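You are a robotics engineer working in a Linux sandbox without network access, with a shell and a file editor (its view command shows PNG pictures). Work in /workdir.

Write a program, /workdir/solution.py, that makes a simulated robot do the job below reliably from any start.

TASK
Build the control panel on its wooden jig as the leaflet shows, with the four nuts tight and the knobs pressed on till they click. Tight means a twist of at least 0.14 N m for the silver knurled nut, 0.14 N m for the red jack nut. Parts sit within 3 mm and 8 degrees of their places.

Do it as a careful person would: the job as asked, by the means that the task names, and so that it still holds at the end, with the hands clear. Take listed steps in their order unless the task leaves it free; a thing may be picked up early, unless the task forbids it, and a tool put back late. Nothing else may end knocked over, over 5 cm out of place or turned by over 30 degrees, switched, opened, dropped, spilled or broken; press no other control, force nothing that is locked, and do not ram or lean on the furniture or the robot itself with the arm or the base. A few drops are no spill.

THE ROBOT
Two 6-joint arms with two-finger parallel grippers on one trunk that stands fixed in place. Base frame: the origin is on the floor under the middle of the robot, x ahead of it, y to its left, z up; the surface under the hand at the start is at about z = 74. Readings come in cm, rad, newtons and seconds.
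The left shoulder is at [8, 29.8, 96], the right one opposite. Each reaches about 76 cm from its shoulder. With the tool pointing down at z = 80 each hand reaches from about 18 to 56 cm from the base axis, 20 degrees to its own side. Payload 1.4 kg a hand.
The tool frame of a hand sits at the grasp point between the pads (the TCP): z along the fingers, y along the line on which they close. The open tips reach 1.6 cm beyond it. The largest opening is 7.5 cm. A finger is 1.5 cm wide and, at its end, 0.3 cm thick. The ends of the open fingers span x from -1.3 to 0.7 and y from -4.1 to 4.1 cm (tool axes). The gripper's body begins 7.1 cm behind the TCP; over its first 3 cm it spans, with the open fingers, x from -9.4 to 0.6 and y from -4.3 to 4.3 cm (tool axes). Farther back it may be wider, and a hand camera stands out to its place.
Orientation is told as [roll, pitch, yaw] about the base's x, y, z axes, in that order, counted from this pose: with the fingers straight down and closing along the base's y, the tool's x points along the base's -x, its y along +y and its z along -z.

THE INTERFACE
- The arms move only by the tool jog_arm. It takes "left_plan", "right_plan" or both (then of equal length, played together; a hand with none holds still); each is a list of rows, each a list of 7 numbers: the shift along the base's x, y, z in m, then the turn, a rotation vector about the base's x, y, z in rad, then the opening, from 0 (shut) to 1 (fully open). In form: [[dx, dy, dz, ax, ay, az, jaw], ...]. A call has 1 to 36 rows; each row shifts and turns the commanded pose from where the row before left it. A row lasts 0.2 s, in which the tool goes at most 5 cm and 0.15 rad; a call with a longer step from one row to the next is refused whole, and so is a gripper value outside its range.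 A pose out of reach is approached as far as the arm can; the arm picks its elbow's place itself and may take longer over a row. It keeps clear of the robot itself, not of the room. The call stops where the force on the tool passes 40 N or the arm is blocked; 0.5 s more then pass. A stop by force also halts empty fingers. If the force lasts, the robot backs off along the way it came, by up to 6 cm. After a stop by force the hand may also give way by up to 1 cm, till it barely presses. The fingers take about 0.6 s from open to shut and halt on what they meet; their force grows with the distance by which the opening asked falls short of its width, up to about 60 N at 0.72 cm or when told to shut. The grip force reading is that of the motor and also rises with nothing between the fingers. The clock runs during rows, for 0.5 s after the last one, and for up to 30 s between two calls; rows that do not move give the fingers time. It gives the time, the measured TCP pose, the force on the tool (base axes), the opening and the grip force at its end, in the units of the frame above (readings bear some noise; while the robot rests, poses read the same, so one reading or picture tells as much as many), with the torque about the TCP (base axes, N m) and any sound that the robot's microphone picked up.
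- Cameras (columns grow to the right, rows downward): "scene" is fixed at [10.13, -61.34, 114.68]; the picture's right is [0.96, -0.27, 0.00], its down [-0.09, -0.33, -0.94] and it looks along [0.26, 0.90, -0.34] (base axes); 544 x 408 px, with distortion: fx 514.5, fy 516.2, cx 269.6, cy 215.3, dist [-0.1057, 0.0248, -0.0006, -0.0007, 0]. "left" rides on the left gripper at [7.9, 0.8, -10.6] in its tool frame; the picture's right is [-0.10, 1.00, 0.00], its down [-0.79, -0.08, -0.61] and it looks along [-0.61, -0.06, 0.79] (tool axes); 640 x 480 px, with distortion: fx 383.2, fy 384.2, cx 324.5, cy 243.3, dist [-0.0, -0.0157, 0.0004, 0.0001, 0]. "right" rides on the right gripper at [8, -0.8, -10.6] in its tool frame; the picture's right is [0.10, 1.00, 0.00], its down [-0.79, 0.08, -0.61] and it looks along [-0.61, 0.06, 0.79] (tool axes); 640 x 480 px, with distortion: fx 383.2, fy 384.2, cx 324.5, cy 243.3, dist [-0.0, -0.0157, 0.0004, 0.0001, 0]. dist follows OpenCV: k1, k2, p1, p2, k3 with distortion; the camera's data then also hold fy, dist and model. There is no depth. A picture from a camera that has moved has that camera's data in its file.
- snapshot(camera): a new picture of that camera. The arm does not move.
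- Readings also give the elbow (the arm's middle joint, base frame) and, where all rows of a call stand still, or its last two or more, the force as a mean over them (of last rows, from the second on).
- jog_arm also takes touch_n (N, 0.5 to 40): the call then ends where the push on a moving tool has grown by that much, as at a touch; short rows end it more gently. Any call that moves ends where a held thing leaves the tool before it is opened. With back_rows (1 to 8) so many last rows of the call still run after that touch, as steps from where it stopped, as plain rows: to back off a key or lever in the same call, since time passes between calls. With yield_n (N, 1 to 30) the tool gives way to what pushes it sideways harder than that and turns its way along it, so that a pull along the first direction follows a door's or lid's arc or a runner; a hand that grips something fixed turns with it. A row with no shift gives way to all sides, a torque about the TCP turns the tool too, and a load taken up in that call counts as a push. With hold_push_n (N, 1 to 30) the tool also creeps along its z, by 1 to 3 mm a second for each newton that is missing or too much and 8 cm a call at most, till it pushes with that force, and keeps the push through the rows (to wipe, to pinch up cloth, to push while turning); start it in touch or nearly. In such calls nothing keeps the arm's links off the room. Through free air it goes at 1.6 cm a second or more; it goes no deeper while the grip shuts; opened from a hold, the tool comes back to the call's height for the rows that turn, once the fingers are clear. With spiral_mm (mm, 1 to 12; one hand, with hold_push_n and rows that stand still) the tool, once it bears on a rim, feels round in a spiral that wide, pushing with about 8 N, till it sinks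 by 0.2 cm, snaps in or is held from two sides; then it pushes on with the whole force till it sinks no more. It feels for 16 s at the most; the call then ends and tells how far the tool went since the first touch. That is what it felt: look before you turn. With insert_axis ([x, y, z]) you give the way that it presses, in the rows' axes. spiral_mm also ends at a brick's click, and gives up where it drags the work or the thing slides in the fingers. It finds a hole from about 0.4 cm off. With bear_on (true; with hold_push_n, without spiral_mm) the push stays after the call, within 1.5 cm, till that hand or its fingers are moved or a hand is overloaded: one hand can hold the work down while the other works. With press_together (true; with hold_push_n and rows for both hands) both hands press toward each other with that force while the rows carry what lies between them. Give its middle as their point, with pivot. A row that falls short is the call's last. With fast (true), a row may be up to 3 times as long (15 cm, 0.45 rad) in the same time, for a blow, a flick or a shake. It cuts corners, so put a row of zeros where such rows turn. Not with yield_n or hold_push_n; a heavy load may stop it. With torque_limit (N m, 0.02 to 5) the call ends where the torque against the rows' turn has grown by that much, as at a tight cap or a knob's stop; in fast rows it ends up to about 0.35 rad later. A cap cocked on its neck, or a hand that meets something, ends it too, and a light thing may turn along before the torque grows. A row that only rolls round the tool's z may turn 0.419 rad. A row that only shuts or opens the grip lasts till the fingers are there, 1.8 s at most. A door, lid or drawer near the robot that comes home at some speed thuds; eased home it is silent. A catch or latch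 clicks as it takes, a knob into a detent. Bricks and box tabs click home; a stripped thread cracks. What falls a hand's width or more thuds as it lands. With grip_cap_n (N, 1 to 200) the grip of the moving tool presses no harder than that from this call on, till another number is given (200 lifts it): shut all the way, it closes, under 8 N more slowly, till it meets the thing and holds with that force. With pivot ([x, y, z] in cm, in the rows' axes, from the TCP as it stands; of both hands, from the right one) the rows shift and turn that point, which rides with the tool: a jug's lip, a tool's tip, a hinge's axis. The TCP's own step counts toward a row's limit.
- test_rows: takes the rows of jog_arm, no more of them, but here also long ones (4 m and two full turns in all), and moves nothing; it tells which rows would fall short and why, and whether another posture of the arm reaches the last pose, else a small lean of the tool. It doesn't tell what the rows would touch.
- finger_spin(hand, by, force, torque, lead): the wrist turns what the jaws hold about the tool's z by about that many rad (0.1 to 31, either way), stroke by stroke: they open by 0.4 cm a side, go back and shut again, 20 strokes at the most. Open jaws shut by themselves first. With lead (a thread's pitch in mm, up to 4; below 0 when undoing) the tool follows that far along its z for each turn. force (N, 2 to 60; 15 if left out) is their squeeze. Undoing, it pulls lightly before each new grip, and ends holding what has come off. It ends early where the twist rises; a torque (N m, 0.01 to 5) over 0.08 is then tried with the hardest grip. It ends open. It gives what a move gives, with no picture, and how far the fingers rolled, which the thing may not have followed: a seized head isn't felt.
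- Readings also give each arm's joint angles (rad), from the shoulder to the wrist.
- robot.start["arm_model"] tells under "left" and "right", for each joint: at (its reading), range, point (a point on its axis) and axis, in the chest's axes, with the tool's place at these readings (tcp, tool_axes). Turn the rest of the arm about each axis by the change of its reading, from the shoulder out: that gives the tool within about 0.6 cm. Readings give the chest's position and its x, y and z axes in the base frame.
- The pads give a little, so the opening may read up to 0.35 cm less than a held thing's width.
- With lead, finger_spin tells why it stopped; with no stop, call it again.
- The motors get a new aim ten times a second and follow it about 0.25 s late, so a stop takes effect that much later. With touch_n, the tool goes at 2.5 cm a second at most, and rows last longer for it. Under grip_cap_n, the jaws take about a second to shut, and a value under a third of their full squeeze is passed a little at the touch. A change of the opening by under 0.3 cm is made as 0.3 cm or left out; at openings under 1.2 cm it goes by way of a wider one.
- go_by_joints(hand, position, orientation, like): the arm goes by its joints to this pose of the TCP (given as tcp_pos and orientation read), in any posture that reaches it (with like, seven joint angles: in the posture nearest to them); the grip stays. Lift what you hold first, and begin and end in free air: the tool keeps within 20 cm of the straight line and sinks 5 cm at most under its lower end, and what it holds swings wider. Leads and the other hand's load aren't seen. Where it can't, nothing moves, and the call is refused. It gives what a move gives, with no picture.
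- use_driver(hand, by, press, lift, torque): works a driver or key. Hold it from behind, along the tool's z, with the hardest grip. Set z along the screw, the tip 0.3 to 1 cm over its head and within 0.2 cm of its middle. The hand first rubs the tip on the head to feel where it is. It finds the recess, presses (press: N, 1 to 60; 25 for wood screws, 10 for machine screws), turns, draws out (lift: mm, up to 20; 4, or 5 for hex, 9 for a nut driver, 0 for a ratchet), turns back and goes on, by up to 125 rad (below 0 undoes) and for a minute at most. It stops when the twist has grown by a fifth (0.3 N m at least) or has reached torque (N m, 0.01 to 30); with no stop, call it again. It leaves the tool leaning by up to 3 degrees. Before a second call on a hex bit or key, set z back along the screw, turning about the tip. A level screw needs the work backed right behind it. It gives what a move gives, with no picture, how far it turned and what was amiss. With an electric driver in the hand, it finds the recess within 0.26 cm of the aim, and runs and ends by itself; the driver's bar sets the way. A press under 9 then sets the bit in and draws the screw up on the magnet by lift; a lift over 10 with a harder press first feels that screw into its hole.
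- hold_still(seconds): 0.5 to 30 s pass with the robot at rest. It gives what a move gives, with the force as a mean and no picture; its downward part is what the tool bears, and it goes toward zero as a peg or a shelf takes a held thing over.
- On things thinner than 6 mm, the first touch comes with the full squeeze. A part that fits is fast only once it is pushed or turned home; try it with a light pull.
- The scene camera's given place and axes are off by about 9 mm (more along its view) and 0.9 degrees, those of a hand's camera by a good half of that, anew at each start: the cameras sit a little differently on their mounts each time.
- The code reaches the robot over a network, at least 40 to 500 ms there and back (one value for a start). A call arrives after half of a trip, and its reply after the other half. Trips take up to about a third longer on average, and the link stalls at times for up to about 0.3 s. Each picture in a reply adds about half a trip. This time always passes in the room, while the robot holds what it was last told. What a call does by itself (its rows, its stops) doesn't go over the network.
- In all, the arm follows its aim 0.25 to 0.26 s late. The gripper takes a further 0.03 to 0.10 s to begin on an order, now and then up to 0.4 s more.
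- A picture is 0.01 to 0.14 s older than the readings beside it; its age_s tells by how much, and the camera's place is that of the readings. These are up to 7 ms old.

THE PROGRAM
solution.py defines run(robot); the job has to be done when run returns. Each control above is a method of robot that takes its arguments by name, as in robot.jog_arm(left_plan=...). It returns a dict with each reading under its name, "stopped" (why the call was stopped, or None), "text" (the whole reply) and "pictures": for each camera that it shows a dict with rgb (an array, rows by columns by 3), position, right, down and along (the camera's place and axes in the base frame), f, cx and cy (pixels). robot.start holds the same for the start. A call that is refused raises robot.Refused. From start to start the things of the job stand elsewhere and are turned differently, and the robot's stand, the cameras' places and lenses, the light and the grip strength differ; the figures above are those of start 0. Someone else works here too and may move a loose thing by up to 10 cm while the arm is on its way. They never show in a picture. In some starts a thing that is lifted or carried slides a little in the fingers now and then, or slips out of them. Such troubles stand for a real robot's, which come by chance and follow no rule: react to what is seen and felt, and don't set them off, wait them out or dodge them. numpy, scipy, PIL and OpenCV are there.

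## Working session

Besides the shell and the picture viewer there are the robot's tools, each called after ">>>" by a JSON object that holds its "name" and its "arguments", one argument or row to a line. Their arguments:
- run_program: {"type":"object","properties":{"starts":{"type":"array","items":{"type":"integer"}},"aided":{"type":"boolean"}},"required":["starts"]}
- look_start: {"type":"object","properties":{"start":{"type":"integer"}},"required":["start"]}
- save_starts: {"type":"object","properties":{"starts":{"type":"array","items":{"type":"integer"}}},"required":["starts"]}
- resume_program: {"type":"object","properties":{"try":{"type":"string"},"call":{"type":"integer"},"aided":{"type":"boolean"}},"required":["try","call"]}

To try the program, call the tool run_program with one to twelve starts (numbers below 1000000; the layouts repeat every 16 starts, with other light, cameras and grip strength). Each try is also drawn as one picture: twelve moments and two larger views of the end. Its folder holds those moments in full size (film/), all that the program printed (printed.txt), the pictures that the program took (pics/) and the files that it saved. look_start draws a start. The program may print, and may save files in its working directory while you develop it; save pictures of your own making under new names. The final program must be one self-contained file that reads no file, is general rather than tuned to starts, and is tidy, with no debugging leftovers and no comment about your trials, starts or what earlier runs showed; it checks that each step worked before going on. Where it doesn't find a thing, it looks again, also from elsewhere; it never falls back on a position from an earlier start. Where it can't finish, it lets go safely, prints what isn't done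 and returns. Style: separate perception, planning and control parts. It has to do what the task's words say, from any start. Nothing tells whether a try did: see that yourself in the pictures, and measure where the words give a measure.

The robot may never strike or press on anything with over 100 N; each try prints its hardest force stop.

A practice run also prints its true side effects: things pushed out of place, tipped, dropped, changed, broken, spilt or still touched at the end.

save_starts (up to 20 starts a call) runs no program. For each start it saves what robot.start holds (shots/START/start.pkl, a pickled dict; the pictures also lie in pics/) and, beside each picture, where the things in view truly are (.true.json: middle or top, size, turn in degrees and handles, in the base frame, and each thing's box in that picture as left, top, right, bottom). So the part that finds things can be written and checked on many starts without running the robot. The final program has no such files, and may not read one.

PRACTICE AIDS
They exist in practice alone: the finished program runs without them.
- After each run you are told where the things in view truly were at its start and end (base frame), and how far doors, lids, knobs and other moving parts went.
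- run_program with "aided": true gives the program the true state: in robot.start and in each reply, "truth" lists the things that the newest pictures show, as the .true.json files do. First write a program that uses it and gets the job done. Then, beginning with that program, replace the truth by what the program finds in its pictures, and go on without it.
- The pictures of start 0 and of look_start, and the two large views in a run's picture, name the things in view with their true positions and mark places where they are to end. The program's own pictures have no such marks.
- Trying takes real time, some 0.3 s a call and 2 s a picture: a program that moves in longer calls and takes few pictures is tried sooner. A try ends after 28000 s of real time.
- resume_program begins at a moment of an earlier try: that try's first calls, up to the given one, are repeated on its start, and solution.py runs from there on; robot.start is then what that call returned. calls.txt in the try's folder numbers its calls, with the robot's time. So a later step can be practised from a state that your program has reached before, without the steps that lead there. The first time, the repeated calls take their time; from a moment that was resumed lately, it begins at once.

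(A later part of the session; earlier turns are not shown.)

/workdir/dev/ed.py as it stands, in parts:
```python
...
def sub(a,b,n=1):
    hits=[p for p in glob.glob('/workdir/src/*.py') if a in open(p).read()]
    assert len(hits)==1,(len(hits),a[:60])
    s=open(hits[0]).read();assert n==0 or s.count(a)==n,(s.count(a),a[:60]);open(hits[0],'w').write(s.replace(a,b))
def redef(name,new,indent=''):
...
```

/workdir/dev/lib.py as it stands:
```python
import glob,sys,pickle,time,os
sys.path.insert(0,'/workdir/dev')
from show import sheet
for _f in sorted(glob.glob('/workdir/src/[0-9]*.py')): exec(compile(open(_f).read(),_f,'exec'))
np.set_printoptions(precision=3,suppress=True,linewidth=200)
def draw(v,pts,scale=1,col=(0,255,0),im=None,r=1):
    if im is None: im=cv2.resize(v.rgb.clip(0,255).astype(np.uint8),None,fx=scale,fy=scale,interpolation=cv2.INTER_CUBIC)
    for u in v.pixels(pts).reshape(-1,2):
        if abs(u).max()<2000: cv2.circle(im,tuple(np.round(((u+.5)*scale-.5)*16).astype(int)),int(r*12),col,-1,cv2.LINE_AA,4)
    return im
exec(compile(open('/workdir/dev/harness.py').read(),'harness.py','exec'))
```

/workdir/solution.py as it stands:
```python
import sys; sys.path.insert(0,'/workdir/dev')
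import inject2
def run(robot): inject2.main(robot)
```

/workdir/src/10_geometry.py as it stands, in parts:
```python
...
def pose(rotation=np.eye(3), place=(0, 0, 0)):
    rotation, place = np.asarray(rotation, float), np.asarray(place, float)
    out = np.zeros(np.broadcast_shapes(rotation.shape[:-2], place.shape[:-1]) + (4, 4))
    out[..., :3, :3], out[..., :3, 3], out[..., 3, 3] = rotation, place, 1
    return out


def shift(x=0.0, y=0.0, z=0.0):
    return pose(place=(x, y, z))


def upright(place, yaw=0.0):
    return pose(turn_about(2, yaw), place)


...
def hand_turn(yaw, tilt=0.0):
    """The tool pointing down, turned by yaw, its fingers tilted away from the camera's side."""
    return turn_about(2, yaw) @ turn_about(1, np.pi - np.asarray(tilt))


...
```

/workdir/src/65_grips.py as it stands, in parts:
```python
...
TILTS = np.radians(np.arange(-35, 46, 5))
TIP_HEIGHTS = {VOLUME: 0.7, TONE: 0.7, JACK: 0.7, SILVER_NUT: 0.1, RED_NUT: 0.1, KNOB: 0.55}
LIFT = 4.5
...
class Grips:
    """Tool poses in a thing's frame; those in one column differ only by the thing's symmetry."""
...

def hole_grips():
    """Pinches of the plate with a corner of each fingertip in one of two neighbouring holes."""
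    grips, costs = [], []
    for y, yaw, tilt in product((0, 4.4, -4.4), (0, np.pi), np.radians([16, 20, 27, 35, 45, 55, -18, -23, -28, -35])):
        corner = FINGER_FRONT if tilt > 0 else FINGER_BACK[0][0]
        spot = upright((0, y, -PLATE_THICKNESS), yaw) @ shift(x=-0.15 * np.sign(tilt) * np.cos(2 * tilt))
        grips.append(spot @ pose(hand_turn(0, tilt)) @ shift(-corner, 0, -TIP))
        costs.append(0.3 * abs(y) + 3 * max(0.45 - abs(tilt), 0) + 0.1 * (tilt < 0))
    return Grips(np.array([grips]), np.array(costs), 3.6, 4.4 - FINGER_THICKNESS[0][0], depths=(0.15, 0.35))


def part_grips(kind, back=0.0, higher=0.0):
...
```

```bash
cd /workdir && cat src/70_arm.py src/80_skills.py; cat dev/t11.py; cat dev/ed.py
```

```text
# ======================================================================================
# Control: one arm
# ======================================================================================

MOST_LAG = 0.03


class Mishap(Exception):
    """Something went otherwise than planned; the step may be tried again."""


class Dropped(Mishap):
    """The thing in the hand has slipped out."""


class OutOfReach(Mishap):
    """The arm has stopped short of its goal by itself."""


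class Arm:
    """Moves one hand to true poses over the jig and takes its pictures."""

    def __init__(self, robot, side, state):
        self.robot, self.side, self.state = robot, side, state
        self.linkage = Linkage(side, state["chest position"])
        self.calibration = Calibration(self.linkage)
        self.jaw = FULL_OPENING
        self.play = np.zeros(3)
        self.drift = np.zeros(3)
        self.aim, self.lag = self.told, np.zeros(6)
        self.clicked = False

    def reading(self, name):
        return self.state[f"{self.side}_{name}"]

    @property
    def told(self):
        """The tool's pose as the robot tells it."""
        axes = Rotation.from_euler("xyz", self.reading("orientation")).as_matrix() @ np.diag([-1.0, 1, -1])
        return pose(axes, self.reading("tcp_pos"))

    @property
    def q(self):
        return self.linkage.backward(self.told)

    @property
    def tool(self):
        return shift(*self.drift) @ self.calibration.forward(self.q, self.play)[0]

    @property
    def opening(self):
        return self.reading("opening")

    @property
    def force(self):
        return np.array(self.reading("contact_force"))

    def jog(self, joints, touching=False, **options):
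        """Plays joint readings, one a row. Tells whether a limit that was asked for ended the move.

        The soft arm rests a little off its aim; that lag is allowed for.
        """
        before = self.q
        aims = self.linkage.forward(np.clip(np.atleast_2d(joints) + self.lag, JOINT_LOW + 0.003, JOINT_HIGH - 0.003))[0]
        aims = np.concatenate([in_steps(a, b, 4.5, 0.145) for a, b in zip([self.aim, *aims], aims)])
        stopped = False
        for first in range(0, len(aims), 36):
            stopped = stopped or self.send(aims[first:first + 36], **options)
        if not stopped and not touching:
            self.learn_lag(np.abs(self.q - before).max())
        return stopped

    def learn_lag(self, moved):
        """At rest in free air. A gap too wide for a lag means that the robot's aim is another one than thought."""
        wanted, (low, high) = self.linkage.backward(self.aim), self.calibration.limits
        gap = untwist(inverse(self.told) @ self.aim)
        if ((wanted < low + 0.01) | (wanted > high - 0.01)).any():
            return
        if norm(gap[:3]) > 0.6 or norm(gap[3:]) > 0.03:
            self.aim, self.lag = self.told, np.zeros(6)
        else:
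            self.lag += np.clip(moved / 0.3, 0.4, 0.8) * (np.clip(wanted - self.q, -MOST_LAG, MOST_LAG) - self.lag)

    def send(self, aims, **options):
        before, poses = self.q, np.concatenate([self.aim[None], aims])
        swings = Rotation.from_matrix(poses[1:, :3, :3] @ np.swapaxes(poses[:-1, :3, :3], 1, 2)).as_rotvec()
        rows = np.c_[np.diff(poses[:, :3, 3], axis=0) / 100, swings, np.full(len(aims), self.jaw / FULL_OPENING)]
        rows[np.abs(rows) < 1e-9] = 0
        try:
            reply = self.robot.jog_arm(**{f"{self.side}_plan": rows.tolist()}, **options)
        except self.robot.Refused as refusal:
            raise Mishap(f"the robot refused a move: {refusal}") from refusal
        self.state.clear()
        self.state.update(reply)
        self.play = np.clip(self.play + (self.q - before)[Calibration.LOOSE_JOINTS] / 0.002, -1, 1)
        self.clicked |= any(line.startswith("heard") and ("snap" in line or "click" in line)
                            for line in reply["text"].splitlines())
        stopped, fell_short = reply["stopped"], "out of reach" in reply["text"]
        self.aim, self.lag = (self.told, np.zeros(6)) if stopped or fell_short else (aims[-1], self.lag)
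        if stopped and "asked" not in stopped:
            raise (Dropped if "left the tool" in stopped else Mishap)(stopped)
        if fell_short and not is_at(self.aim, aims[-1], 1.0):
            raise OutOfReach(f"the {self.side} arm can't get where it should")
        return bool(stopped)

    def joints_for(self, tools):
        """Readings at which the tool has these poses, one after the other."""
        tools = shift(*-self.drift) @ tools
        way = np.diff(self.calibration.backward(tools, self.play), axis=0, prepend=self.q[None])
        play, plays = self.play, []
        for step in way[:, Calibration.LOOSE_JOINTS]:
            play = np.clip(play + step / 0.002, -1, 1)
            plays.append(play)
        return self.calibration.backward(tools, np.array(plays))

    def move(self, target, step=2.0, **options):
        """Goes straight to the target, so many cm a row."""
        return self.jog(self.joints_for(in_steps(self.tool, target, step, 0.1)), **options)

    def settle(self, target, tolerance=0.05, tries=3):
        for _ in range(tries):
            if norm(self.tool[:3, 3] - target[:3, 3]) < tolerance:
                break
            self.move(target)

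    def come_down(self, target, way_out, depth=0.0):
        """Ends a move at the target or so far below it, the last bit so gently that the tips may meet something."""
        near = shift(*0.6 * way_out / way_out[2]) @ target
        self.move(near, step=1.2)
        self.settle(near, 0.08, 2)
        self.move(shift(z=-depth) @ target, step=0.3, touching=True)

    def swing_to(self, joints):
        return self.jog(eased(self.linkage, self.q, joints))

    def set_jaw(self, opening, **options):
        self.jaw = opening
        self.send(self.aim[None], **options)

    def grip(self, width, force):
        """Shuts the fingers. Tells whether they hold something of this width; they may be slow to get there."""
        for _ in range(2):
            self.set_jaw(0, grip_cap_n=force)
            if abs(self.opening - width + 0.15) < 0.4:
                return True
        return False

    def shoot(self):
        return self.robot.snapshot(camera=self.side)["pictures"][self.side]

    def snapshot(self):
        view = View(self.shoot())
        view.tool = self.tool
        view.eye = view.tool @ self.calibration.mount
        view.mask_fingers(self.calibration.mount, self.opening)
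        return view

    def look(self, covers=()):
        """Takes a picture, and corrects the arm's calibration if the jig is in it."""
        view, known = self.snapshot(), len(self.calibration.sightings)
        covariance = track_jig(view, 1.0 if known < 6 else 0.3, covers, known < 6) if known else None
        if covariance is None and known < 6:
            covariance = find_jig(view)
        view.on_jig = covariance is not None
        if view.on_jig:
            self.calibration.learn(self.q, self.play, view.eye, covariance)
            self.drift = np.zeros(3)
            expected = self.tool
            gain = 0.05 ** 2 * inverse(0.05 ** 2 * np.eye(3) + covariance[:3, :3])
            self.drift = expected[:3, :3] @ gain @ (inverse(expected) @ view.tool)[:3, 3]
        return view


# ======================================================================================
# Control: getting ready and looking around
# ======================================================================================

SURVEY = np.array([(x, y, TABLE) for row, y in enumerate((-20, -7, 6, 18)) for x in (-13, 0, 12)[::(-1) ** row]])


class Worker:
    """Both arms at the bench; one works while the other is parked."""

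    def __init__(self, robot):
        state = dict(robot.start)
        self.arms = [Arm(robot, side, state) for side in ("left", "right")]
        self.bench = Bench()
        self.out = None

    @staticmethod
    def park_pose(arm):
        return pose(hand_turn(0), (27, -42 * arm.linkage.sense, 96))

    def park(self):
        arm = self.out
        if arm:
            self.go(arm, arm.calibration.stand @ self.park_pose(arm))
            self.out = None

    def go(self, arm, goal, spheres=None, but=()):
        if self.out is not arm:
            self.park()
            self.out = arm
        spheres = hand_spheres(arm.jaw) if spheres is None else spheres
        way = plan_way(self.bench, arm, goal, spheres, but)
        if way is None:
            raise Mishap("the hand has no free way")
        arm.drift = np.zeros(3)
        return arm.jog(way)

    def look_from(self, arm, tool):
        """A picture from this pose, or from as near to it as the arm gets."""
        arm.jaw = FULL_OPENING
        with suppress(OutOfReach):
            self.go(arm, tool)
        return arm.look(self.bench.things())

    def find_jig_with(self, arm):
        """Learns how the camera sits on the hand, then looks for the jig."""
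        def visit(x, y, tilt):
            place = (x, -y * arm.linkage.sense, 96) + 3 * self.bench.varied(np.zeros(3))
            arm.swing_to(arm.linkage.backward(pose(hand_turn(0, tilt), place)))

        arm.calibration, arm.jaw, shots = Calibration(arm.linkage), FULL_OPENING, []
        for spot in ((28, 22, 0), (26, 12, 0.05), (30, 4, 0.15)):
            visit(*spot)
            shots.append(arm.shoot())
        mount = find_mount(View(dict(shots[0], rgb=np.mean([shot["rgb"] for shot in shots], 0))), arm.linkage.mount)
        arm.calibration.set_mount(mount.values, mount.information)
        for spot in ((34, -4, 0.25), (27, -3, 0), (34, 9, 0.25), (27, 9, 0), (30, -10, 0.15), (30, 16, 0.15), (24, 3, 0)):
            if arm.look().on_jig:
                return
            visit(*spot)
        raise Mishap("the jig can't be found")

    def calibrate(self, arm):
        """Looks at the jig from postures that differ as much as they can."""
        self.find_jig_with(arm)
        self.out, self.bench.shelf.frame = arm, arm.calibration.stand
        visited = [arm.q]
        for distance in (26, 22, 19, 22, 19, 22, 19, 19):
            tools = np.vstack([viewpoints(self.bench, arm, np.array([0, y, 0]), distance)[0] for y in (-3, 3)])
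            gaps = norm((arm.calibration.backward(tools)[:, None] - visited) * [1, 1, 1, 1, 1.5, 0.4])
            if len(tools):
                self.look_from(arm, tools[gaps.min(1).argmax()])
                visited.append(arm.q)
        if len(arm.calibration.sightings) < 5:
            raise Mishap("the jig was seen too seldom")

    def get_ready(self):
        for arm in self.arms:
            arm.swing_to(arm.linkage.backward(self.park_pose(arm)))
        self.out = None
        for arm in self.arms:
            self.park()
            self.calibrate(arm)

    def best_viewpoint(self, target, distance, variety, shunned=()):
        """The arm and the pose from which a place is best seen, not from the shunned eyes; from farther off if need be."""
        best = np.inf, None, None
        for farther, arm in product((0, 3, 6), self.arms):
            if best[0] > farther / 3 + 1.0 + variety / 2 or not farther:
                tools, costs = viewpoints(self.bench, arm, target, distance + farther)
                costs += farther / 3 + 0.15 * (arm is not self.out) + variety * self.bench.chance.random(len(costs))
                sides = unit((tools @ arm.linkage.mount)[:, :3, 3] - target)
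                costs += sum(1.2 * np.exp(-(norm(sides - unit(eye - target)) / 0.4) ** 2) for eye in shunned)
                best = min([best] + [(cost, arm, tool) for cost, tool in zip(costs, tools)], key=lambda one: one[0])
        return best[1:]

    def views_around(self, place, distances=(19, 19, 21)):
        """Pictures of a place, one after the other, each from another side."""
        eyes = []
        for distance in distances:
            arm, tool = self.best_viewpoint(place, distance, 0.4, eyes)
            if arm:
                view = self.look_from(arm, tool)
                eyes.append(view.eye[:3, 3])
                yield view

    def look_over(self, targets, distance, variety=0.0):
        """Pictures of these places, taken with as few changes of arm as may be."""
        plans = [self.best_viewpoint(target, distance, variety) for target in targets]
        plans = sorted((plan for plan in plans if plan[0]), key=lambda plan: plan[0] is not self.out)
        return [self.look_from(arm, tool) for arm, tool in plans]


import sys,pickle,numpy as np,re,glob,time
sys.path.insert(0,'/workdir/dev')
from lib import *
import lib, trace_
from trace_ import pl,f2,six
d=sys.argv[1]
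m=re.search(r'\[(\d+)\] STEP 4',open(d+'/log.txt').read())
b=pickle.load(open(f'{d}/ck_{m[1]}.pkl','rb'));b.bench.whim=0;b.bench.unseen=[]
plate=[t for t in b.bench.loose if t.kind is PLATE][0]
print(six(plate.frame),[t.kind.name[:3]+f2(t.place[:2],1) for t in b.bench.loose])
g=hole_grips();names=list(product((0, 4.4, -4.4), (0, 180), [16, 20, 27, 35, 45, 55, -18, -23, -28, -35]))
on_rest,on_mat=plate_spots(b.bench,[plate])
print('rest',[f2(f[:2,3],1)+f'{deg(heading(f)):.0f}' for f in on_rest],'mat',[f2(f[:2,3],0)+f'{deg(heading(f)):.0f}' for f in on_mat])
def info(arm,tools,way):
    stops = pose(place=np.array([0, 0.2, 0.5, 1])[:, None] * np.asarray(way)[..., None, :]) @ tools[..., None, :, :]
    q = arm.calibration.backward(stops);slack=arm.calibration.slack(q).min(-1);q=q.reshape(-1,6)
    return slack,(guard_room(arm.linkage,q)+.3).reshape(-1,4).min(1),b.bench.room(stops.reshape(-1,4,4),hand_spheres(g.opening),[plate]).reshape(-1,4).min(1)
for arm in b.arms:
    for nm,fr in [('here',plate.frame)]+[(f2(f[:2,3],1),f) for f in on_rest[:3]]:
        s,gu,r=info(arm,fr@g.poses[0],(LIFT if nm=='here' else 3)*UP)
        print(arm.side,nm,' '.join(f'{n[0]:.0f}/{n[1]}/{n[2]}:{a:.2f},{c:.1f},{e:.1f}' for n,a,c,e in zip(names,s,gu,r) if a>0 and c>-.3 and e>-.3))
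print('---')
for arm in b.arms:
    s,gu,r=info(arm,plate.frame@g.poses[0],LIFT*UP)
    print(arm.side,' '.join(f'{n[0]:.0f}/{n[1]}/{n[2]}:{a:.2f},{c:.1f},{e:.1f}' for n,a,c,e in zip(names,s,gu,r) if a>-.1 and c>-1.5 and n[0]==0))
import glob
def sub(a,b,n=1):
    hits=[p for p in glob.glob('/workdir/src/*.py') if a in open(p).read()]
    assert len(hits)==1,(len(hits),a[:60])
    s=open(hits[0]).read();assert n==0 or s.count(a)==n,(s.count(a),a[:60]);open(hits[0],'w').write(s.replace(a,b))
def redef(name,new,indent=''):
    import re
    pat=re.compile(r'^'+indent+r'def '+name+r'\(.*?(?=^\n*(?:'+indent+r'(?:def |@)|[^\s])|\Z)',re.S|re.M)
    hits=[p for p in glob.glob('/workdir/src/*.py') if re.search(r'^'+indent+'def '+name+r'\(',open(p).read(),re.M)]
    assert len(hits)==1,(name,hits)
    L=open(hits[0]).read().split('\n');i=next(k for k,l in enumerate(L) if l.startswith(indent+'def '+name+'('));j=i+1
    while j<len(L) and (not L[j].strip() or L[j].startswith(indent+' ')): j+=1
    while not L[j-1].strip(): j-=1
    if not new.strip():
        while j<len(L) and not L[j].strip(): j+=1
    L[i:j]=new.strip('\n').split('\n') if new.strip() else [];open(hits[0],'w').write('\n'.join(L))
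def method(name,new): redef(name,new,'    ')
```

```bash
cd /workdir && cat > dev/e52.py <<'EOF'
import sys; sys.path.insert(0,'/workdir/dev')
from ed import *
redef('hole_grips','''
def hole_grips():
    """Pinches of the plate with a corner of each fingertip in one of two neighbouring holes; a tilt lets it dip in."""
    grips, costs = [], []
    for y, yaw, tilt in product((0, 4.4, -4.4), (0, np.pi), HOLE_TILTS):
        corner = FINGER_FRONT if tilt > 0 else FINGER_BACK[0][0]
        spot = upright((0, y, -PLATE_THICKNESS), yaw) @ shift(x=-0.15 * np.sign(tilt) * np.cos(2 * tilt))
        grips.append(spot @ pose(hand_turn(0, tilt)) @ shift(-corner, 0, -TIP))
        costs.append(0.3 * abs(y) + 3 * max(0.45 - abs(tilt), 0) + 0.1 * (tilt < 0) + 2 * (abs(tilt) < 0.26))
    return Grips(np.array([grips]), np.array(costs), 3.6, 4.4 - FINGER_THICKNESS[0][0], depths=(0.15, 0.35))
''')
sub("TIP_HEIGHTS = {","HOLE_TILTS = np.radians([13, 16, 20, 27, 35, 45, 55, -14, -18, -23, -28, -35])\nTIP_HEIGHTS = {")
EOF
python dev/e52.py && sed -i 's/\[16, 20, 27, 35, 45, 55, -18, -23, -28, -35\]/[13, 16, 20, 27, 35, 45, 55, -14, -18, -23, -28, -35]/' dev/t11.py && cp dev/sol_dev.py solution.py && cat solution.py && timeout 500 python dev/t10.py 0 7 15
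```

```text
import sys; sys.path.insert(0,'/workdir/dev')
import trace_ as T
def run(robot): T.main(robot)
282
0 288 relay right cost 4.9 yaw 4 tilt -6 out(0.0 0.0 4.5) to(8.0 -14.0) | relay right cost 2.0 yaw -30 tilt -18 out(0.0 0.0 4.5) to(-10.3 0.0) | final right cost 1.5 yaw 90 tilt 10 out(0.0 0.0 4.5) 6.6s
0 416 relay right cost 1.6 yaw 4 tilt -7 out(0.0 0.0 4.5) to(10.0 -8.0) | relay left cost 3.8 yaw 30 tilt -18 out(0.0 0.0 4.5) to(-10.3 0.0) | final right cost 1.5 yaw 90 tilt 10 out(0.0 0.0 4.5) 6.4s
7 439 relay left cost 3.2 yaw 179 tilt -18 out(0.0 0.0 4.5) to(-11.2 0.0) | final right cost 1.6 yaw 90 tilt -10 out(0.0 0.0 4.5) 2.3s
15 447 relay left cost 3.3 yaw 10 tilt -22 out(1.7 0.7 4.5) to(-9.7 0.0) | final left cost 1.3 yaw -90 tilt 0 out(0.0 0.0 4.5) 2.7s
7 359 relay left cost 3.1 yaw 179 tilt -18 out(0.0 0.0 4.5) to(-11.2 0.0) | final right cost 1.6 yaw 90 tilt -10 out(0.0 0.0 4.5) 2.3s
```

>>> {"name": "run_program", "arguments": {
  "starts": [464,471,479,466,469,476],
  "aided": true
}}

```text
start 464: the program ran to its end; ended at 2368 s after 951 calls; force stops 0; side effects: none; picture: runs/048_start464/film.png
truly, at the start (base frame, cm): large volume potentiometer middle [27.7, 30.6, 75.8], turned -83.0 degrees; large volume potentiometer middle [32.5, 23.9, 75.8], turned -105.0 degrees; blue tone potentiometer middle [38.4, 29.6, 75.8], turned 72.0 degrees; black jack socket middle [41.3, 18.3, 75.0], turned 94.0 degrees; tapered control panel middle [25.3, 2.1, 74.8], turned -86.0 degrees; silver knurled nut middle [44.8, 7.8, 74.4], turned -10.0 degrees; silver knurled nut middle [32.4, -7.6, 74.4], turned -179.0 degrees; red jack nut middle [42.7, -10.7, 74.4], turned -178.0 degrees; black skirted knob middle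 [44.6, 12.7, 74.9], turned 166.0 degrees; black skirted knob middle [23.5, 23.9, 74.9], turned -32.0 degrees; black skirted knob middle [47.7, 26.2, 74.9], turned -9.0 degrees; steel pole piece middle [27.0, -18.0, 75.8], turned -90.0 degrees; steel pole piece middle [31.0, -18.0, 75.8], turned -90.0 degrees; steel pole piece middle [35.0, -18.0, 75.8], turned -90.0 degrees; steel pole piece middle [39.0, -18.0, 75.8], turned -90.0 degrees; steel pole piece middle [27.0, -22.0, 75.8], turned -90.0 degrees
truly, at the end (base frame, cm): large volume potentiometer middle [33.4, 12.2, 77.7], turned -93.0 degrees; large volume potentiometer middle [33.3, 16.6, 77.7], turned -92.0 degrees; blue tone potentiometer middle [33.4, 7.8, 77.7], turned -93.0 degrees; black jack socket middle [33.3, 3.4, 76.9], turned -93.0 degrees; tapered control panel middle [34.0, 9.9, 77.4], turned -89.0 degrees; silver knurled nut middle [33.9, 16.6, 77.9], turned -1.0 degrees; silver knurled nut middle [33.9, 12.2, 77.9], turned -136.0 degrees; silver knurled nut middle [33.9, 7.8, 77.9], turned -125.0 degrees; red jack nut middle [34.0, 3.4, 77.9], turned -126.0 degrees; black skirted knob middle [33.9, 12.2, 79.4], turned 140.0 degrees; black skirted knob middle [33.9, 16.6, 79.4], turned 17.0 degrees; black skirted knob middle [33.9, 7.8, 79.4], turned 31.0 degrees; green pickup base middle [21.3, -35.5, 76.2], turned -90.0 degrees; grey bar magnet middle [27.5, -51.5, 74.4], turned -90.0 degrees; grey bar magnet middle [22.5, -51.5, 74.4], turned -90.0 degrees; wound coil middle [34.0, -52.0, 74.7], turned -90.0 degrees
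Mishap: stopped in row 10 (left hand): the held thing left the tool; the commanded pose is now the measured one
Mishap: no jack socket is to be seen
Mishap: stopped in row 13 (right hand): the held thing left the tool; the commanded pose is now the measured one
done 951

start 471: the program ran to its end; ended at 1562 s after 710 calls; force stops 0; side effects: none; picture: runs/048_start471/film.png
truly, at the start (base frame, cm): large volume potentiometer middle [55.5, 1.6, 75.8], turned -78.0 degrees; large volume potentiometer middle [33.8, 3.6, 75.8], turned -1.0 degrees; blue tone potentiometer middle [42.6, 4.0, 75.8], turned -148.0 degrees; black jack socket middle [53.2, 6.9, 75.0], turned 156.0 degrees; tapered control panel middle [32.0, -11.7, 74.1], turned -91.0 degrees; silver knurled nut middle [41.4, -22.6, 74.4], turned 117.0 degrees; silver knurled nut middle [50.3, -20.5, 74.4], turned -100.0 degrees; silver knurled nut middle [42.9, -31.1, 74.4], turned 58.0 degrees; red jack nut middle [49.3, -2.0, 74.4], turned 128.0 degrees; black skirted knob middle [34.3, 9.7, 74.9], turned -175.0 degrees; black skirted knob middle [49.3, -28.0, 74.9], turned -122.0 degrees; black skirted knob middle [43.8, -16.3, 74.9], turned 175.0 degrees; steel pole piece middle [36.0, -38.0, 75.8], turned -90.0 degrees; steel pole piece middle [32.0, -38.0, 75.8], turned -90.0 degrees; steel pole piece middle [40.0, -38.0, 75.8], turned -90.0 degrees; steel pole piece middle [44.0, -38.0, 75.8], turned -90.0 degrees
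truly, at the end (base frame, cm): large volume potentiometer middle [38.4, -7.8, 77.7], turned -92.0 degrees; large volume potentiometer middle [38.4, -3.4, 77.7], turned -92.0 degrees; blue tone potentiometer middle [38.4, -12.2, 77.7], turned -92.0 degrees; black jack socket middle [38.4, -16.6, 76.9], turned -93.0 degrees; tapered control panel middle [39.0, -10.0, 77.4], turned -90.0 degrees; silver knurled nut middle [39.0, -7.9, 77.9], turned -55.0 degrees; silver knurled nut middle [39.0, -12.3, 77.9], turned 119.0 degrees; red jack nut middle [39.0, -16.7, 77.9], turned 17.0 degrees; black skirted knob middle [38.9, -3.5, 79.4], turned -86.0 degrees; black skirted knob middle [39.0, -7.9, 79.4], turned -102.0 degrees; black skirted knob middle [39.0, -12.3, 79.4], turned -165.0 degrees; steel pole piece middle [32.0, -42.0, 75.8], turned -90.0 degrees; steel pole piece middle [32.0, -38.0, 75.8], turned -90.0 degrees; steel pole piece middle [36.0, -42.0, 75.8], turned -90.0 degrees; steel pole piece middle [36.0, -38.0, 75.8], turned -90.0 degrees; steel pole piece middle [40.0, -42.0, 75.8], turned -90.0 degrees
done 710

start 479: the program ran to its end; ended at 1436 s after 542 calls; force stops 0; side effects: none; picture: runs/048_start479/film.png
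truly, at the start (base frame, cm): large volume potentiometer middle [26.6, 16.2, 75.8], turned 27.0 degrees; large volume potentiometer middle [34.8, 18.0, 75.8], turned -22.0 degrees; blue tone potentiometer middle [18.9, 24.6, 75.8], turned 140.0 degrees; black jack socket middle [45.4, 13.2, 75.0], turned 140.0 degrees; tapered control panel middle [18.9, 11.7, 74.9], turned -80.0 degrees; silver knurled nut middle [35.0, -13.1, 74.4], turned -174.0 degrees; silver knurled nut middle [27.3, 0.0, 74.4], turned 28.0 degrees; silver knurled nut middle [27.1, 9.8, 74.4], turned 132.0 degrees; red jack nut middle [39.9, 9.7, 74.4], turned 133.0 degrees; black skirted knob middle [44.0, -10.5, 74.9], turned -76.0 degrees; black skirted knob middle [41.7, -3.7, 74.9], turned 47.0 degrees; black skirted knob middle [32.1, -7.7, 74.9], turned -84.0 degrees; steel pole piece middle [27.0, -23.0, 75.8], turned -90.0 degrees; steel pole piece middle [31.0, -23.0, 75.8], turned -90.0 degrees; steel pole piece middle [35.0, -23.0, 75.8], turned -90.0 degrees; steel pole piece middle [27.0, -27.0, 75.8], turned -90.0 degrees
truly, at the end (base frame, cm): large volume potentiometer middle [33.4, 7.2, 77.7], turned -90.0 degrees; large volume potentiometer middle [33.5, 11.6, 77.7], turned -90.0 degrees; tapered control panel middle [17.5, 11.9, 74.1], turned -90.0 degrees; silver knurled nut middle [35.0, -13.1, 74.4], turned -174.0 degrees; silver knurled nut middle [27.1, 9.8, 74.4], turned 132.0 degrees; red jack nut middle [39.9, 9.7, 74.4], turned 133.0 degrees; black skirted knob middle [44.0, -10.5, 74.9], turned -76.0 degrees; black skirted knob middle [41.7, -3.7, 74.9], turned 47.0 degrees; black skirted knob middle [32.1, -7.7, 74.9], turned -84.0 degrees; green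 pickup base middle [21.3, -40.5, 76.2], turned -90.0 degrees; short spreader middle [36.0, 50.8, 76.4], turned 0.0 degrees; steel pole piece middle [27.0, -27.0, 75.8], turned -90.0 degrees; steel pole piece middle [31.0, -27.0, 75.8], turned -90.0 degrees; grey bar magnet middle [27.5, -56.5, 74.4], turned -90.0 degrees; grey bar magnet middle [22.5, -56.5, 74.4], turned -90.0 degrees; steel pole piece middle [35.0, -27.0, 75.8], turned -90.0 degrees
Mishap: the fingers missed the plate
Mishap: the hand has no free way
Mishap: the hand has no free way
Mishap: the hand has no free way
Mishap: the hand has no free way
Mishap: the hand has no free way
Mishap: the hand has no free way
Mishap: the hand has no free way
Mishap: the hand has no free way
FAILED plate 542

start 466: the program ran to its end; ended at 1909 s after 845 calls; force stops 0; side effects: none; picture: runs/048_start466/film.png
truly, at the start (base frame, cm): large volume potentiometer middle [54.8, 14.0, 75.8], turned 125.0 degrees; large volume potentiometer middle [39.3, 18.9, 75.8], turned 161.0 degrees; blue tone potentiometer middle [49.4, 23.5, 75.8], turned -155.0 degrees; black jack socket middle [49.1, 13.2, 75.0], turned -8.0 degrees; tapered control panel middle [32.0, 5.0, 75.1], turned -90.0 degrees; silver knurled nut middle [26.6, -4.0, 74.4], turned -92.0 degrees; silver knurled nut middle [48.7, -10.1, 74.4], turned -16.0 degrees; silver knurled nut middle [47.2, 18.7, 74.4], turned -70.0 degrees; red jack nut middle [37.9, 5.5, 74.4], turned 40.0 degrees; black skirted knob middle [52.3, -0.6, 74.9], turned 54.0 degrees; black skirted knob middle [32.6, 17.3, 74.9], turned -179.0 degrees; black skirted knob middle [57.6, 6.3, 74.9], turned -93.0 degrees; steel pole piece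 middle [37.0, -23.0, 75.8], turned -90.0 degrees; steel pole piece middle [41.0, -23.0, 75.8], turned -90.0 degrees; steel pole piece middle [37.0, -27.0, 75.8], turned -90.0 degrees; steel pole piece middle [41.0, -27.0, 75.8], turned -90.0 degrees
truly, at the end (base frame, cm): large volume potentiometer middle [43.4, 7.2, 77.7], turned -92.0 degrees; large volume potentiometer middle [43.4, 11.6, 77.7], turned -92.0 degrees; blue tone potentiometer middle [43.4, 2.8, 77.7], turned -92.0 degrees; black jack socket middle [43.3, -1.6, 76.9], turned -93.0 degrees; tapered control panel middle [44.0, 5.0, 77.4], turned -90.0 degrees; silver knurled nut middle [43.9, 7.2, 77.9], turned -32.0 degrees; silver knurled nut middle [44.0, 2.8, 77.9], turned 89.0 degrees; silver knurled nut middle [43.9, 11.6, 77.9], turned -59.0 degrees; red jack nut middle [44.0, -1.6, 77.9], turned -62.0 degrees; black skirted knob middle [44.0, 2.8, 79.4], turned 64.0 degrees; black skirted knob middle [43.9, 11.6, 79.4], turned -179.0 degrees; black skirted knob middle [43.9, 7.2, 79.4], turned -73.0 degrees; green pickup base middle [31.3, -40.5, 76.2], turned -90.0 degrees; grey bar magnet middle [32.5, -56.5, 74.4], turned -90.0 degrees; steel pole piece middle [37.0, -27.0, 75.8], turned -90.0 degrees; grey bar magnet middle [37.5, -56.5, 74.4], turned -90.0 degrees
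Mishap: stopped in row 24 (left hand): the held thing left the tool; the commanded pose is now the measured one
Mishap: no volume potentiometer is to be seen
done 845

start 469: the program ran to its end; ended at 1302 s after 656 calls; force stops 0; side effects: none; picture: runs/048_start469/film.png
truly, at the start (base frame, cm): large volume potentiometer middle [35.4, 12.0, 75.8], turned -135.0 degrees; large volume potentiometer middle [41.3, 16.1, 75.8], turned -159.0 degrees; blue tone potentiometer middle [26.7, 7.1, 75.8], turned -108.0 degrees; black jack socket middle [59.4, 14.6, 75.0], turned -7.0 degrees; tapered control panel middle [33.1, -7.6, 74.9], turned -53.0 degrees; silver knurled nut middle [47.8, 13.1, 74.4], turned -67.0 degrees; silver knurled nut middle [32.2, -19.7, 74.4], turned -158.0 degrees; silver knurled nut middle [54.7, -0.3, 74.4], turned -131.0 degrees; red jack nut middle [47.8, -23.2, 74.4], turned -165.0 degrees; black skirted knob middle [37.0, 5.3, 74.9], turned -119.0 degrees; black skirted knob middle [56.2, -7.1, 74.9], turned 107.0 degrees; black skirted knob middle [48.8, 4.2, 74.9], turned -2.0 degrees; steel pole piece middle [37.0, -28.0, 75.8], turned -90.0 degrees; steel pole piece middle [41.0, -28.0, 75.8], turned -90.0 degrees; steel pole piece middle [37.0, -32.0, 75.8], turned -90.0 degrees; steel pole piece middle [45.0, -28.0, 75.8], turned -90.0 degrees
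truly, at the end (base frame, cm): large volume potentiometer middle [43.4, 2.2, 77.7], turned -93.0 degrees; blue tone potentiometer middle [43.5, -2.2, 77.7], turned -93.0 degrees; black jack socket middle [43.4, -6.6, 76.9], turned -93.0 degrees; tapered control panel middle [44.0, 0.0, 77.4], turned -90.0 degrees; silver knurled nut middle [44.0, -2.3, 77.9], turned -121.0 degrees; red jack nut middle [44.1, -6.7, 77.9], turned -144.0 degrees; black skirted knob middle [44.0, 2.1, 79.4], turned -150.0 degrees; black skirted knob middle [44.0, 6.6, 79.4], turned 127.0 degrees; black skirted knob middle [44.0, -2.3, 79.4], turned -32.0 degrees; green pickup base middle [31.3, -45.5, 76.2], turned -90.0 degrees; steel pole piece middle [37.0, -32.0, 75.8], turned -90.0 degrees; steel pole piece middle [41.0, -32.0, 75.8], turned -90.0 degrees; steel pole piece middle [37.0, -28.0, 75.8], turned -90.0 degrees; short spreader middle [46.0, 45.8, 76.4], turned 0.0 degrees; steel pole piece middle [41.0, -28.0, 75.8], turned -90.0 degrees; steel pole piece middle [45.0, -32.0, 75.8], turned -90.0 degrees
done 656

start 476: the program ran to its end; ended at 1264 s after 630 calls; force stops 0; side effects: none; picture: runs/048_start476/film.png
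truly, at the start (base frame, cm): large volume potentiometer middle [32.9, 25.6, 75.8], turned 37.0 degrees; large volume potentiometer middle [29.6, -7.9, 75.8], turned -144.0 degrees; blue tone potentiometer middle [52.8, 24.6, 75.8], turned -151.0 degrees; black jack socket middle [43.1, 28.9, 75.0], turned -117.0 degrees; tapered control panel middle [26.5, 11.6, 75.1], turned -93.0 degrees; silver knurled nut middle [46.8, 6.1, 74.4], turned 118.0 degrees; silver knurled nut middle [32.1, 11.9, 74.4], turned -133.0 degrees; silver knurled nut middle [40.6, -9.8, 74.4], turned -107.0 degrees; red jack nut middle [44.2, 17.4, 74.4], turned -18.0 degrees; black skirted knob middle [50.7, 13.1, 74.9], turned 83.0 degrees; black skirted knob middle [37.9, -5.1, 74.9], turned 154.0 degrees; black skirted knob middle [27.1, 27.7, 74.9], turned 20.0 degrees; steel pole piece middle [32.0, -18.0, 75.8], turned -90.0 degrees; steel pole piece middle [36.0, -18.0, 75.8], turned -90.0 degrees; steel pole piece middle [40.0, -18.0, 75.8], turned -90.0 degrees; steel pole piece middle [32.0, -22.0, 75.8], turned -90.0 degrees
truly, at the end (base frame, cm): large volume potentiometer middle [38.4, 12.2, 77.7], turned -93.0 degrees; blue tone potentiometer middle [38.4, 7.8, 77.7], turned -93.0 degrees; black jack socket middle [38.4, 3.4, 76.9], turned -93.0 degrees; tapered control panel middle [39.0, 10.0, 77.4], turned -90.0 degrees; red jack nut middle [39.0, 3.3, 77.9], turned -42.0 degrees; black skirted knob middle [39.0, 7.7, 79.4], turned 164.0 degrees; black skirted knob middle [38.9, 12.1, 79.4], turned -85.0 degrees; black skirted knob middle [38.9, 16.5, 79.4], turned 51.0 degrees; green pickup base middle [26.3, -35.5, 76.2], turned -90.0 degrees; grey bar magnet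 middle [27.5, -51.5, 74.4], turned -90.0 degrees; grey bar magnet middle [32.5, -51.5, 74.4], turned -90.0 degrees; wound coil middle [39.0, -52.0, 74.7], turned -90.0 degrees; short spreader middle [41.0, 55.8, 76.4], turned 0.0 degrees; steel pole piece middle [32.0, -22.0, 75.8], turned -90.0 degrees; wound coil middle [45.0, -52.0, 74.7], turned -90.0 degrees; steel pole piece middle [36.0, -22.0, 75.8], turned -90.0 degrees
done 630
```

```bash
cd /workdir && d=runs/048_start479; grep -n "STEP\|Mishap" $d/log.txt | head -40; n=$(grep -n "STEP 5" $d/log.txt | head -1 | cut -d: -f1); sed -n "$n,\$p" $d/log.txt | cut -c1-220 | head -120
```

```text
1:[0] STEP 0 cpu 0
2:[51] STEP 0 cpu 3
12:[96] STEP 1 cpu 13
21:[115] STEP 2 cpu 16
37:[154] STEP 3 cpu 20
46:[175] STEP 4 cpu 22
200:[540] STEP 4 cpu 127sed: -e expression #1, char 1: unknown command: ','
```

View /workdir/runs/048_start479/film.png

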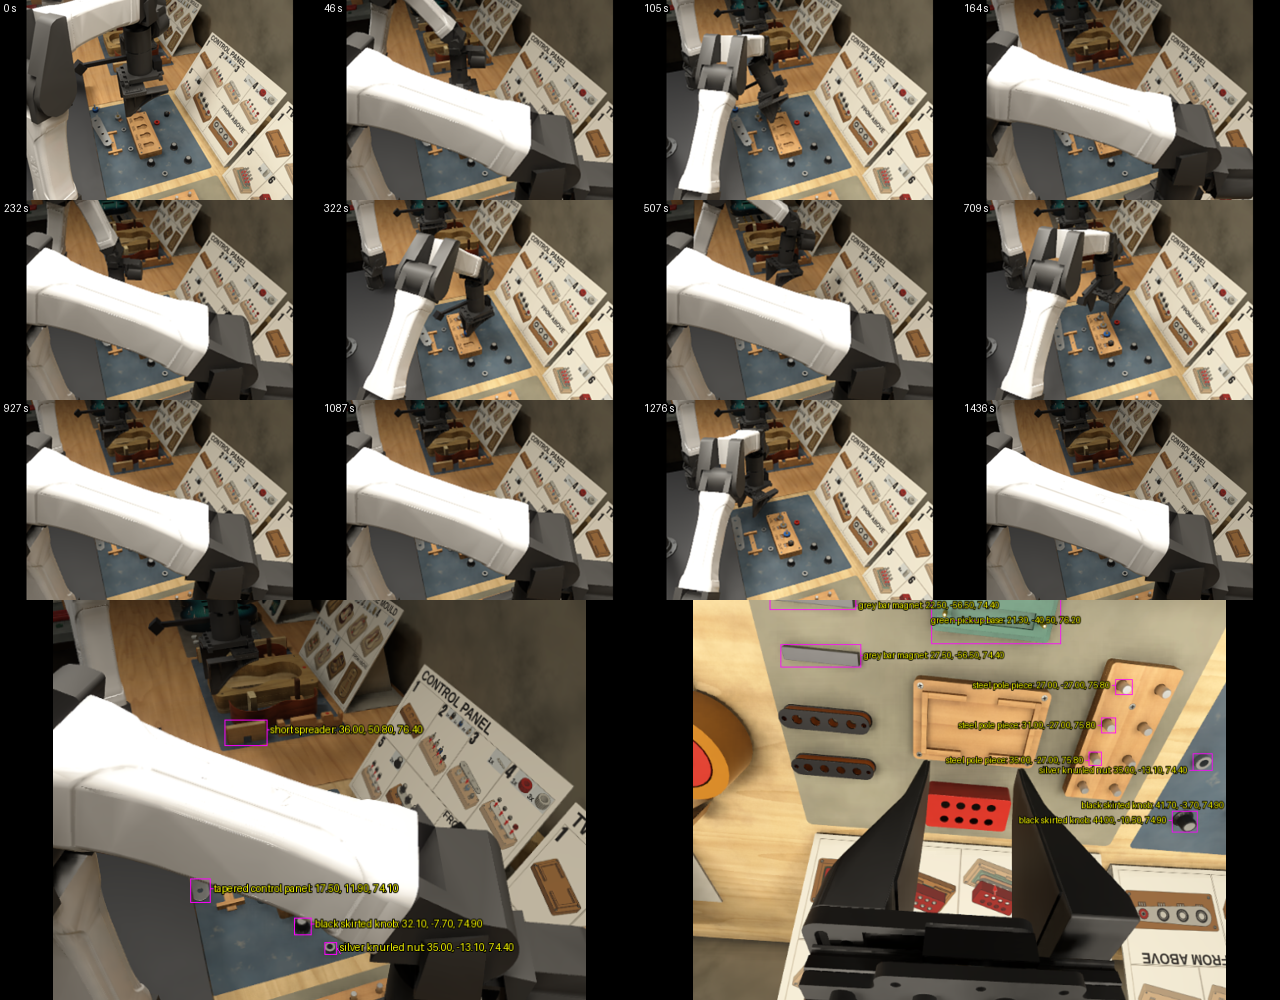

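```bash
cd /workdir && d=runs/048_start479; sed -n "46,200p" $d/log.txt | cut -c1-200 | head -90; ls $d | head -40
```

```text
[175] STEP 4 cpu 22
[175] relay plate (-14.3 6.7 -1.5) left cost 3.0 yaw 10 tilt -21 out(1.7 0.7 4.5)
[177]  again 0.86 (0.04 0.00 -0.13) jig 1 err(-0.0 -0.0 -0.1)1
[181]  down (-0.31 -0.12 0.24) F(3 1 10) M-0.02 o4.17
[182]  shut F(1 -0 2) M0.01 o0.00
[183]  shut F(0 -0 2) M0.00 o0.00
[188]  down (0.01 0.03 0.03) F(5 4 14) M0.09 o4.15
[189]  shut F(1 0 -0) M0.03 o0.00
[190]  shut F(-0 -1 -1) M0.04 o0.00
[191] MISHAP the fingers missed the plate
[200]  seated 0.92 (0.05 -0.04 0.03)(0 -0 0) jig 1 err(-0.0 -0.0 0.0)0
[200]  seated 0.92 (0.05 -0.02 -0.03)(0 0 0) jig 1 err(-0.0 -0.0 -0.0)0
[200]  seated 0.92 (0.04 -0.03 -0.02)(0 0 -0) jig 1 err(-0.0 -0.0 -0.0)-0
[200]  seated 0.91 (-0.08 0.03 0.29)(-0 -1 -0) jig 1 err(-0.1 0.0 0.3)-0
[200]  seated 0.85 (-0.04 0.00 0.04)(-0 -0 -0) jig 1 err(-0.0 0.0 0.0)-0
[200]  seated 0.89 (0.05 0.06 0.25)(0 -1 -0) jig 1 err(0.1 0.1 0.2)-0
[200]  seated 0.87 (-0.09 -0.01 0.26)(-0 -0 0) jig 1 err(-0.1 0.1 0.3)0
[200]  seated 0.89 (-0.05 -0.08 0.07)(0 -1 0) jig 1 err(-0.0 0.0 0.1)0
[200]  seated 0.90 (-0.00 -0.00 0.17)(0 -0 -0) jig 1 err(0.0 0.1 0.2)-0
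[200]  seated 0.92 (0.03 0.04 0.18)(-0 -0 0) jig 1 err(-0.1 0.0 0.2)0
[200]  seated 0.93 (0.08 -0.07 0.37)(-0 -0 -0) jig 1 err(-0.0 -0.1 0.4)-0
[200]  seated 0.92 (0.05 -0.02 -0.02)(0 0 -0) jig 1 err(-0.0 -0.0 0.0)-0
[202]  seated 0.22 (-0.12 0.00 0.41)(-3 0 -2) jig 1 err(16.4 -6.9 3.7)-2
[205]  seated 0.26 (-0.04 -0.04 0.63)(0 0 0) jig 1 err(16.5 -6.9 3.9)0
[207]  seated 0.25 (0.07 -0.04 0.68)(0 -2 0) jig 1 err(16.6 -6.9 4.0)0
[233] survey pla(-16 7) sil(-6 -5) sil(-6 5) red(7 5) sil(2 -18) kno(-1 -13) kno(9 -9) kno(11 -16) missing
[233] relay plate (-15.5 7.0 -2.3) right cost 5.6 yaw -0 tilt -18 out(0.0 0.0 4.5)
[234] MISHAP the hand has no free way
[243]  seated 0.92 (0.02 -0.06 0.29)(0 -0 0) jig 1 err(-0.1 -0.1 0.3)0
[243]  seated 0.90 (0.04 -0.02 -0.02)(0 -0 -0) jig 1 err(-0.0 -0.0 -0.0)-0
[243]  seated 0.86 (0.05 -0.03 0.00)(0 -0 0) jig 1 err(-0.0 -0.0 0.0)0
[243]  seated 0.91 (-0.07 0.04 0.28)(-0 -1 -0) jig 1 err(-0.1 0.0 0.3)-0
[243]  seated 0.88 (-0.02 -0.04 0.19)(-0 -1 -1) jig 1 err(-0.0 -0.0 0.2)-0
[243]  seated 0.89 (-0.07 0.01 0.09)(1 -1 -0) jig 1 err(-0.1 0.0 0.1)-0
[243]  seated 0.90 (-0.08 0.02 0.27)(-0 -1 0) jig 1 err(-0.1 0.1 0.3)0
[243]  seated 0.84 (-0.04 -0.08 0.15)(0 -0 -0) jig 1 err(-0.0 0.0 0.2)-0
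[243]  seated 0.85 (-0.06 -0.07 0.03)(-0 -1 -0) jig 1 err(-0.0 0.0 0.0)-0
[243]  seated 0.91 (0.04 0.05 0.17)(-0 -0 0) jig 1 err(-0.0 0.0 0.2)0
[243]  seated 0.91 (0.08 -0.06 0.21)(-1 -0 -1) jig 1 err(-0.0 -0.1 0.3)-1
[243]  seated 0.88 (-0.02 -0.06 0.25)(-0 -1 -0) jig 1 err(-0.1 -0.1 0.3)-0
[246]  seated 0.22 (-0.06 0.00 0.25)(-1 -0 -1) jig 1 err(16.4 -6.9 3.6)-1
[249]  seated 0.25 (-0.02 -0.04 0.64)(0 -0 0) jig 1 err(16.5 -6.9 3.9)0
[251]  seated 0.27 (0.04 -0.05 0.68)(1 -0 0) jig 1 err(16.5 -7.0 4.0)0
[277] survey pla(-16 7) sil(-6 5) sil(-6 -5) sil(2 -18) red(7 5) kno(11 -16) kno(-1 -13) kno(9 -9) missing
[277] relay plate (-15.6 6.9 -2.3) right cost 5.7 yaw -0 tilt -18 out(0.0 0.0 4.5)
[278] MISHAP the hand has no free way
[287]  seated 0.90 (0.04 -0.04 0.04)(0 0 -0) jig 1 err(-0.0 -0.0 0.0)-0
[287]  seated 0.89 (0.05 -0.02 -0.01)(1 0 0) jig 1 err(-0.0 -0.0 -0.0)0
[287]  seated 0.91 (0.02 -0.01 -0.05)(0 0 -0) jig 1 err(-0.1 -0.0 -0.1)0
[287]  seated 0.93 (-0.07 0.04 0.28)(-0 -1 -0) jig 1 err(-0.1 0.0 0.3)-0
[287]  seated 0.89 (-0.05 0.03 0.03)(0 -0 -0) jig 1 err(-0.0 0.0 0.0)-0
[287]  seated 0.94 (0.01 -0.02 0.19)(0 -0 -0) jig 1 err(0.0 -0.0 0.2)-0
[287]  seated 0.85 (-0.08 0.01 0.28)(-0 -1 0) jig 1 err(-0.1 0.1 0.3)0
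[287]  seated 0.85 (-0.06 -0.09 0.08)(-0 -1 0) jig 1 err(-0.0 0.0 0.1)0
[287]  seated 0.90 (-0.01 -0.07 0.14)(0 -0 -0) jig 1 err(0.0 0.0 0.1)-0
[287]  seated 0.94 (0.04 0.04 0.17)(-0 -0 0) jig 1 err(-0.0 0.0 0.2)0
[287]  seated 0.94 (0.03 -0.04 0.22)(-0 -1 -0) jig 1 err(-0.0 -0.0 0.3)-0
[287]  seated 0.92 (0.09 -0.03 0.10)(-0 0 -0) jig 1 err(0.0 -0.0 0.2)-0
[290]  seated 0.25 (-0.06 0.03 0.45)(-2 -0 -1) jig 1 err(16.4 -6.9 3.7)-1
[293]  seated 0.22 (-0.01 -0.06 0.19)(1 -0 -1) jig 1 err(16.5 -7.0 3.5)-0
[295]  seated 0.25 (0.07 0.03 0.67)(-2 -0 -1) jig 1 err(16.6 -6.9 4.0)-1
[320] survey pla(-16 7) sil(-6 5) sil(-6 -5) sil(2 -18) red(7 5) kno(-1 -13) kno(9 -9) kno(11 -16) missing
[320] relay plate (-15.6 6.8 -2.3) right cost 5.5 yaw -0 tilt -18 out(0.0 0.0 4.5)
[321] MISHAP the hand has no free way
[330]  seated 0.91 (0.02 -0.06 0.29)(0 -0 0) jig 1 err(-0.1 -0.1 0.3)0
[330]  seated 0.95 (0.05 -0.02 -0.01)(1 0 0) jig 1 err(-0.0 -0.0 -0.0)0
[330]  seated 0.94 (0.02 -0.01 -0.04)(1 1 0) jig 1 err(-0.1 -0.0 -0.0)0
[330]  seated 0.91 (-0.07 0.04 0.28)(-0 -1 -0) jig 1 err(-0.1 0.0 0.3)-0
[330]  seated 0.88 (-0.05 0.02 0.02)(-0 -0 -0) jig 1 err(-0.0 0.0 0.0)-0
[330]  seated 0.92 (0.01 -0.01 0.20)(0 -0 -0) jig 1 err(0.0 -0.0 0.2)-0
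[330]  seated 0.89 (-0.06 -0.01 0.14)(0 -0 0) jig 1 err(-0.0 0.1 0.1)0
[330]  seated 0.86 (-0.07 -0.09 0.08)(-0 -1 -0) jig 1 err(-0.1 0.0 0.1)-0
[330]  seated 0.87 (0.01 -0.06 0.28)(0 -0 -0) jig 1 err(0.0 0.0 0.3)-0
[330]  seated 0.94 (0.04 0.05 0.17)(-0 -0 0) jig 1 err(-0.0 0.0 0.2)0
[330]  seated 0.94 (0.03 -0.03 0.21)(-0 -0 -0) jig 1 err(-0.1 -0.0 0.3)-0
[330]  seated 0.93 (0.08 -0.02 0.19)(-1 1 -0) jig 1 err(-0.0 -0.0 0.2)-0
[333]  seated 0.26 (-0.05 0.01 0.48)(-1 0 -1) jig 1 err(16.4 -6.9 3.8)-1
[336]  seated 0.19 (0.02 -0.03 0.52)(-0 0 2) jig 1 err(16.5 -6.9 3.8)2
[338]  seated 0.26 (0.08 -0.02 0.46)(-3 -1 -1) jig 1 err(16.6 -6.9 3.8)-1
[364] survey pla(-16 7) sil(-6 5) sil(-6 -5) sil(2 -18) red(7 5) kno(-1 -13) kno(9 -9) kno(11 -16) missing
[364] relay plate (-15.6 6.9 -2.3) right cost 5.8 yaw -0 tilt -18 out(0.0 0.0 4.5)
[365] MISHAP the hand has no free way
[374]  seated 0.93 (0.02 -0.07 0.27)(0 -0 0) jig 1 err(-0.1 -0.1 0.3)0
[374]  seated 0.90 (0.04 -0.02 -0.03)(0 0 -0) jig 1 err(-0.0 -0.0 -0.0)-0
[374]  seated 0.79 (0.01 -0.06 0.07)(1 -0 0) jig 1 err(-0.1 -0.1 0.1)0
[374]  seated 0.91 (-0.07 0.04 0.28)(-0 -1 -0) jig 1 err(-0.1 0.0 0.3)-0
[374]  seated 0.91 (-0.04 0.01 0.06)(0 -0 -0) jig 1 err(-0.0 0.0 0.1)-0
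[374]  seated 0.83 (-0.07 0.01 0.08)(0 -1 0) jig 1 err(-0.1 0.0 0.1)0
[374]  seated 0.86 (-0.08 0.02 0.29)(0 -1 0) jig 1 err(-0.1 0.1 0.3)0
[374]  seated 0.88 (-0.04 -0.09 0.11)(0 -1 0) jig 1 err(-0.0 0.0 0.1)0
0079a.pkl
0079a.png
0085h.pkl
0085h.png
0088h.pkl
0088h.png
0096s.pkl
0096s.png
0098a.pkl
0098a.png
0105h.pkl
0105h.png
0108h.pkl
0108h.png
0115s.pkl
0115s.png
0119a.pkl
0119a.png
0125h.pkl
0125h.png
0128h.pkl
0128h.png
0136a.pkl
0136a.png
0143h.pkl
0143h.png
0146h.pkl
0146h.png
0154s.pkl
0154s.png
0157a.pkl
0157a.png
0164h.pkl
0164h.png
0167h.pkl
0167h.png
0175s.pkl
0175s.png
0177a.pkl
0177a.png
```

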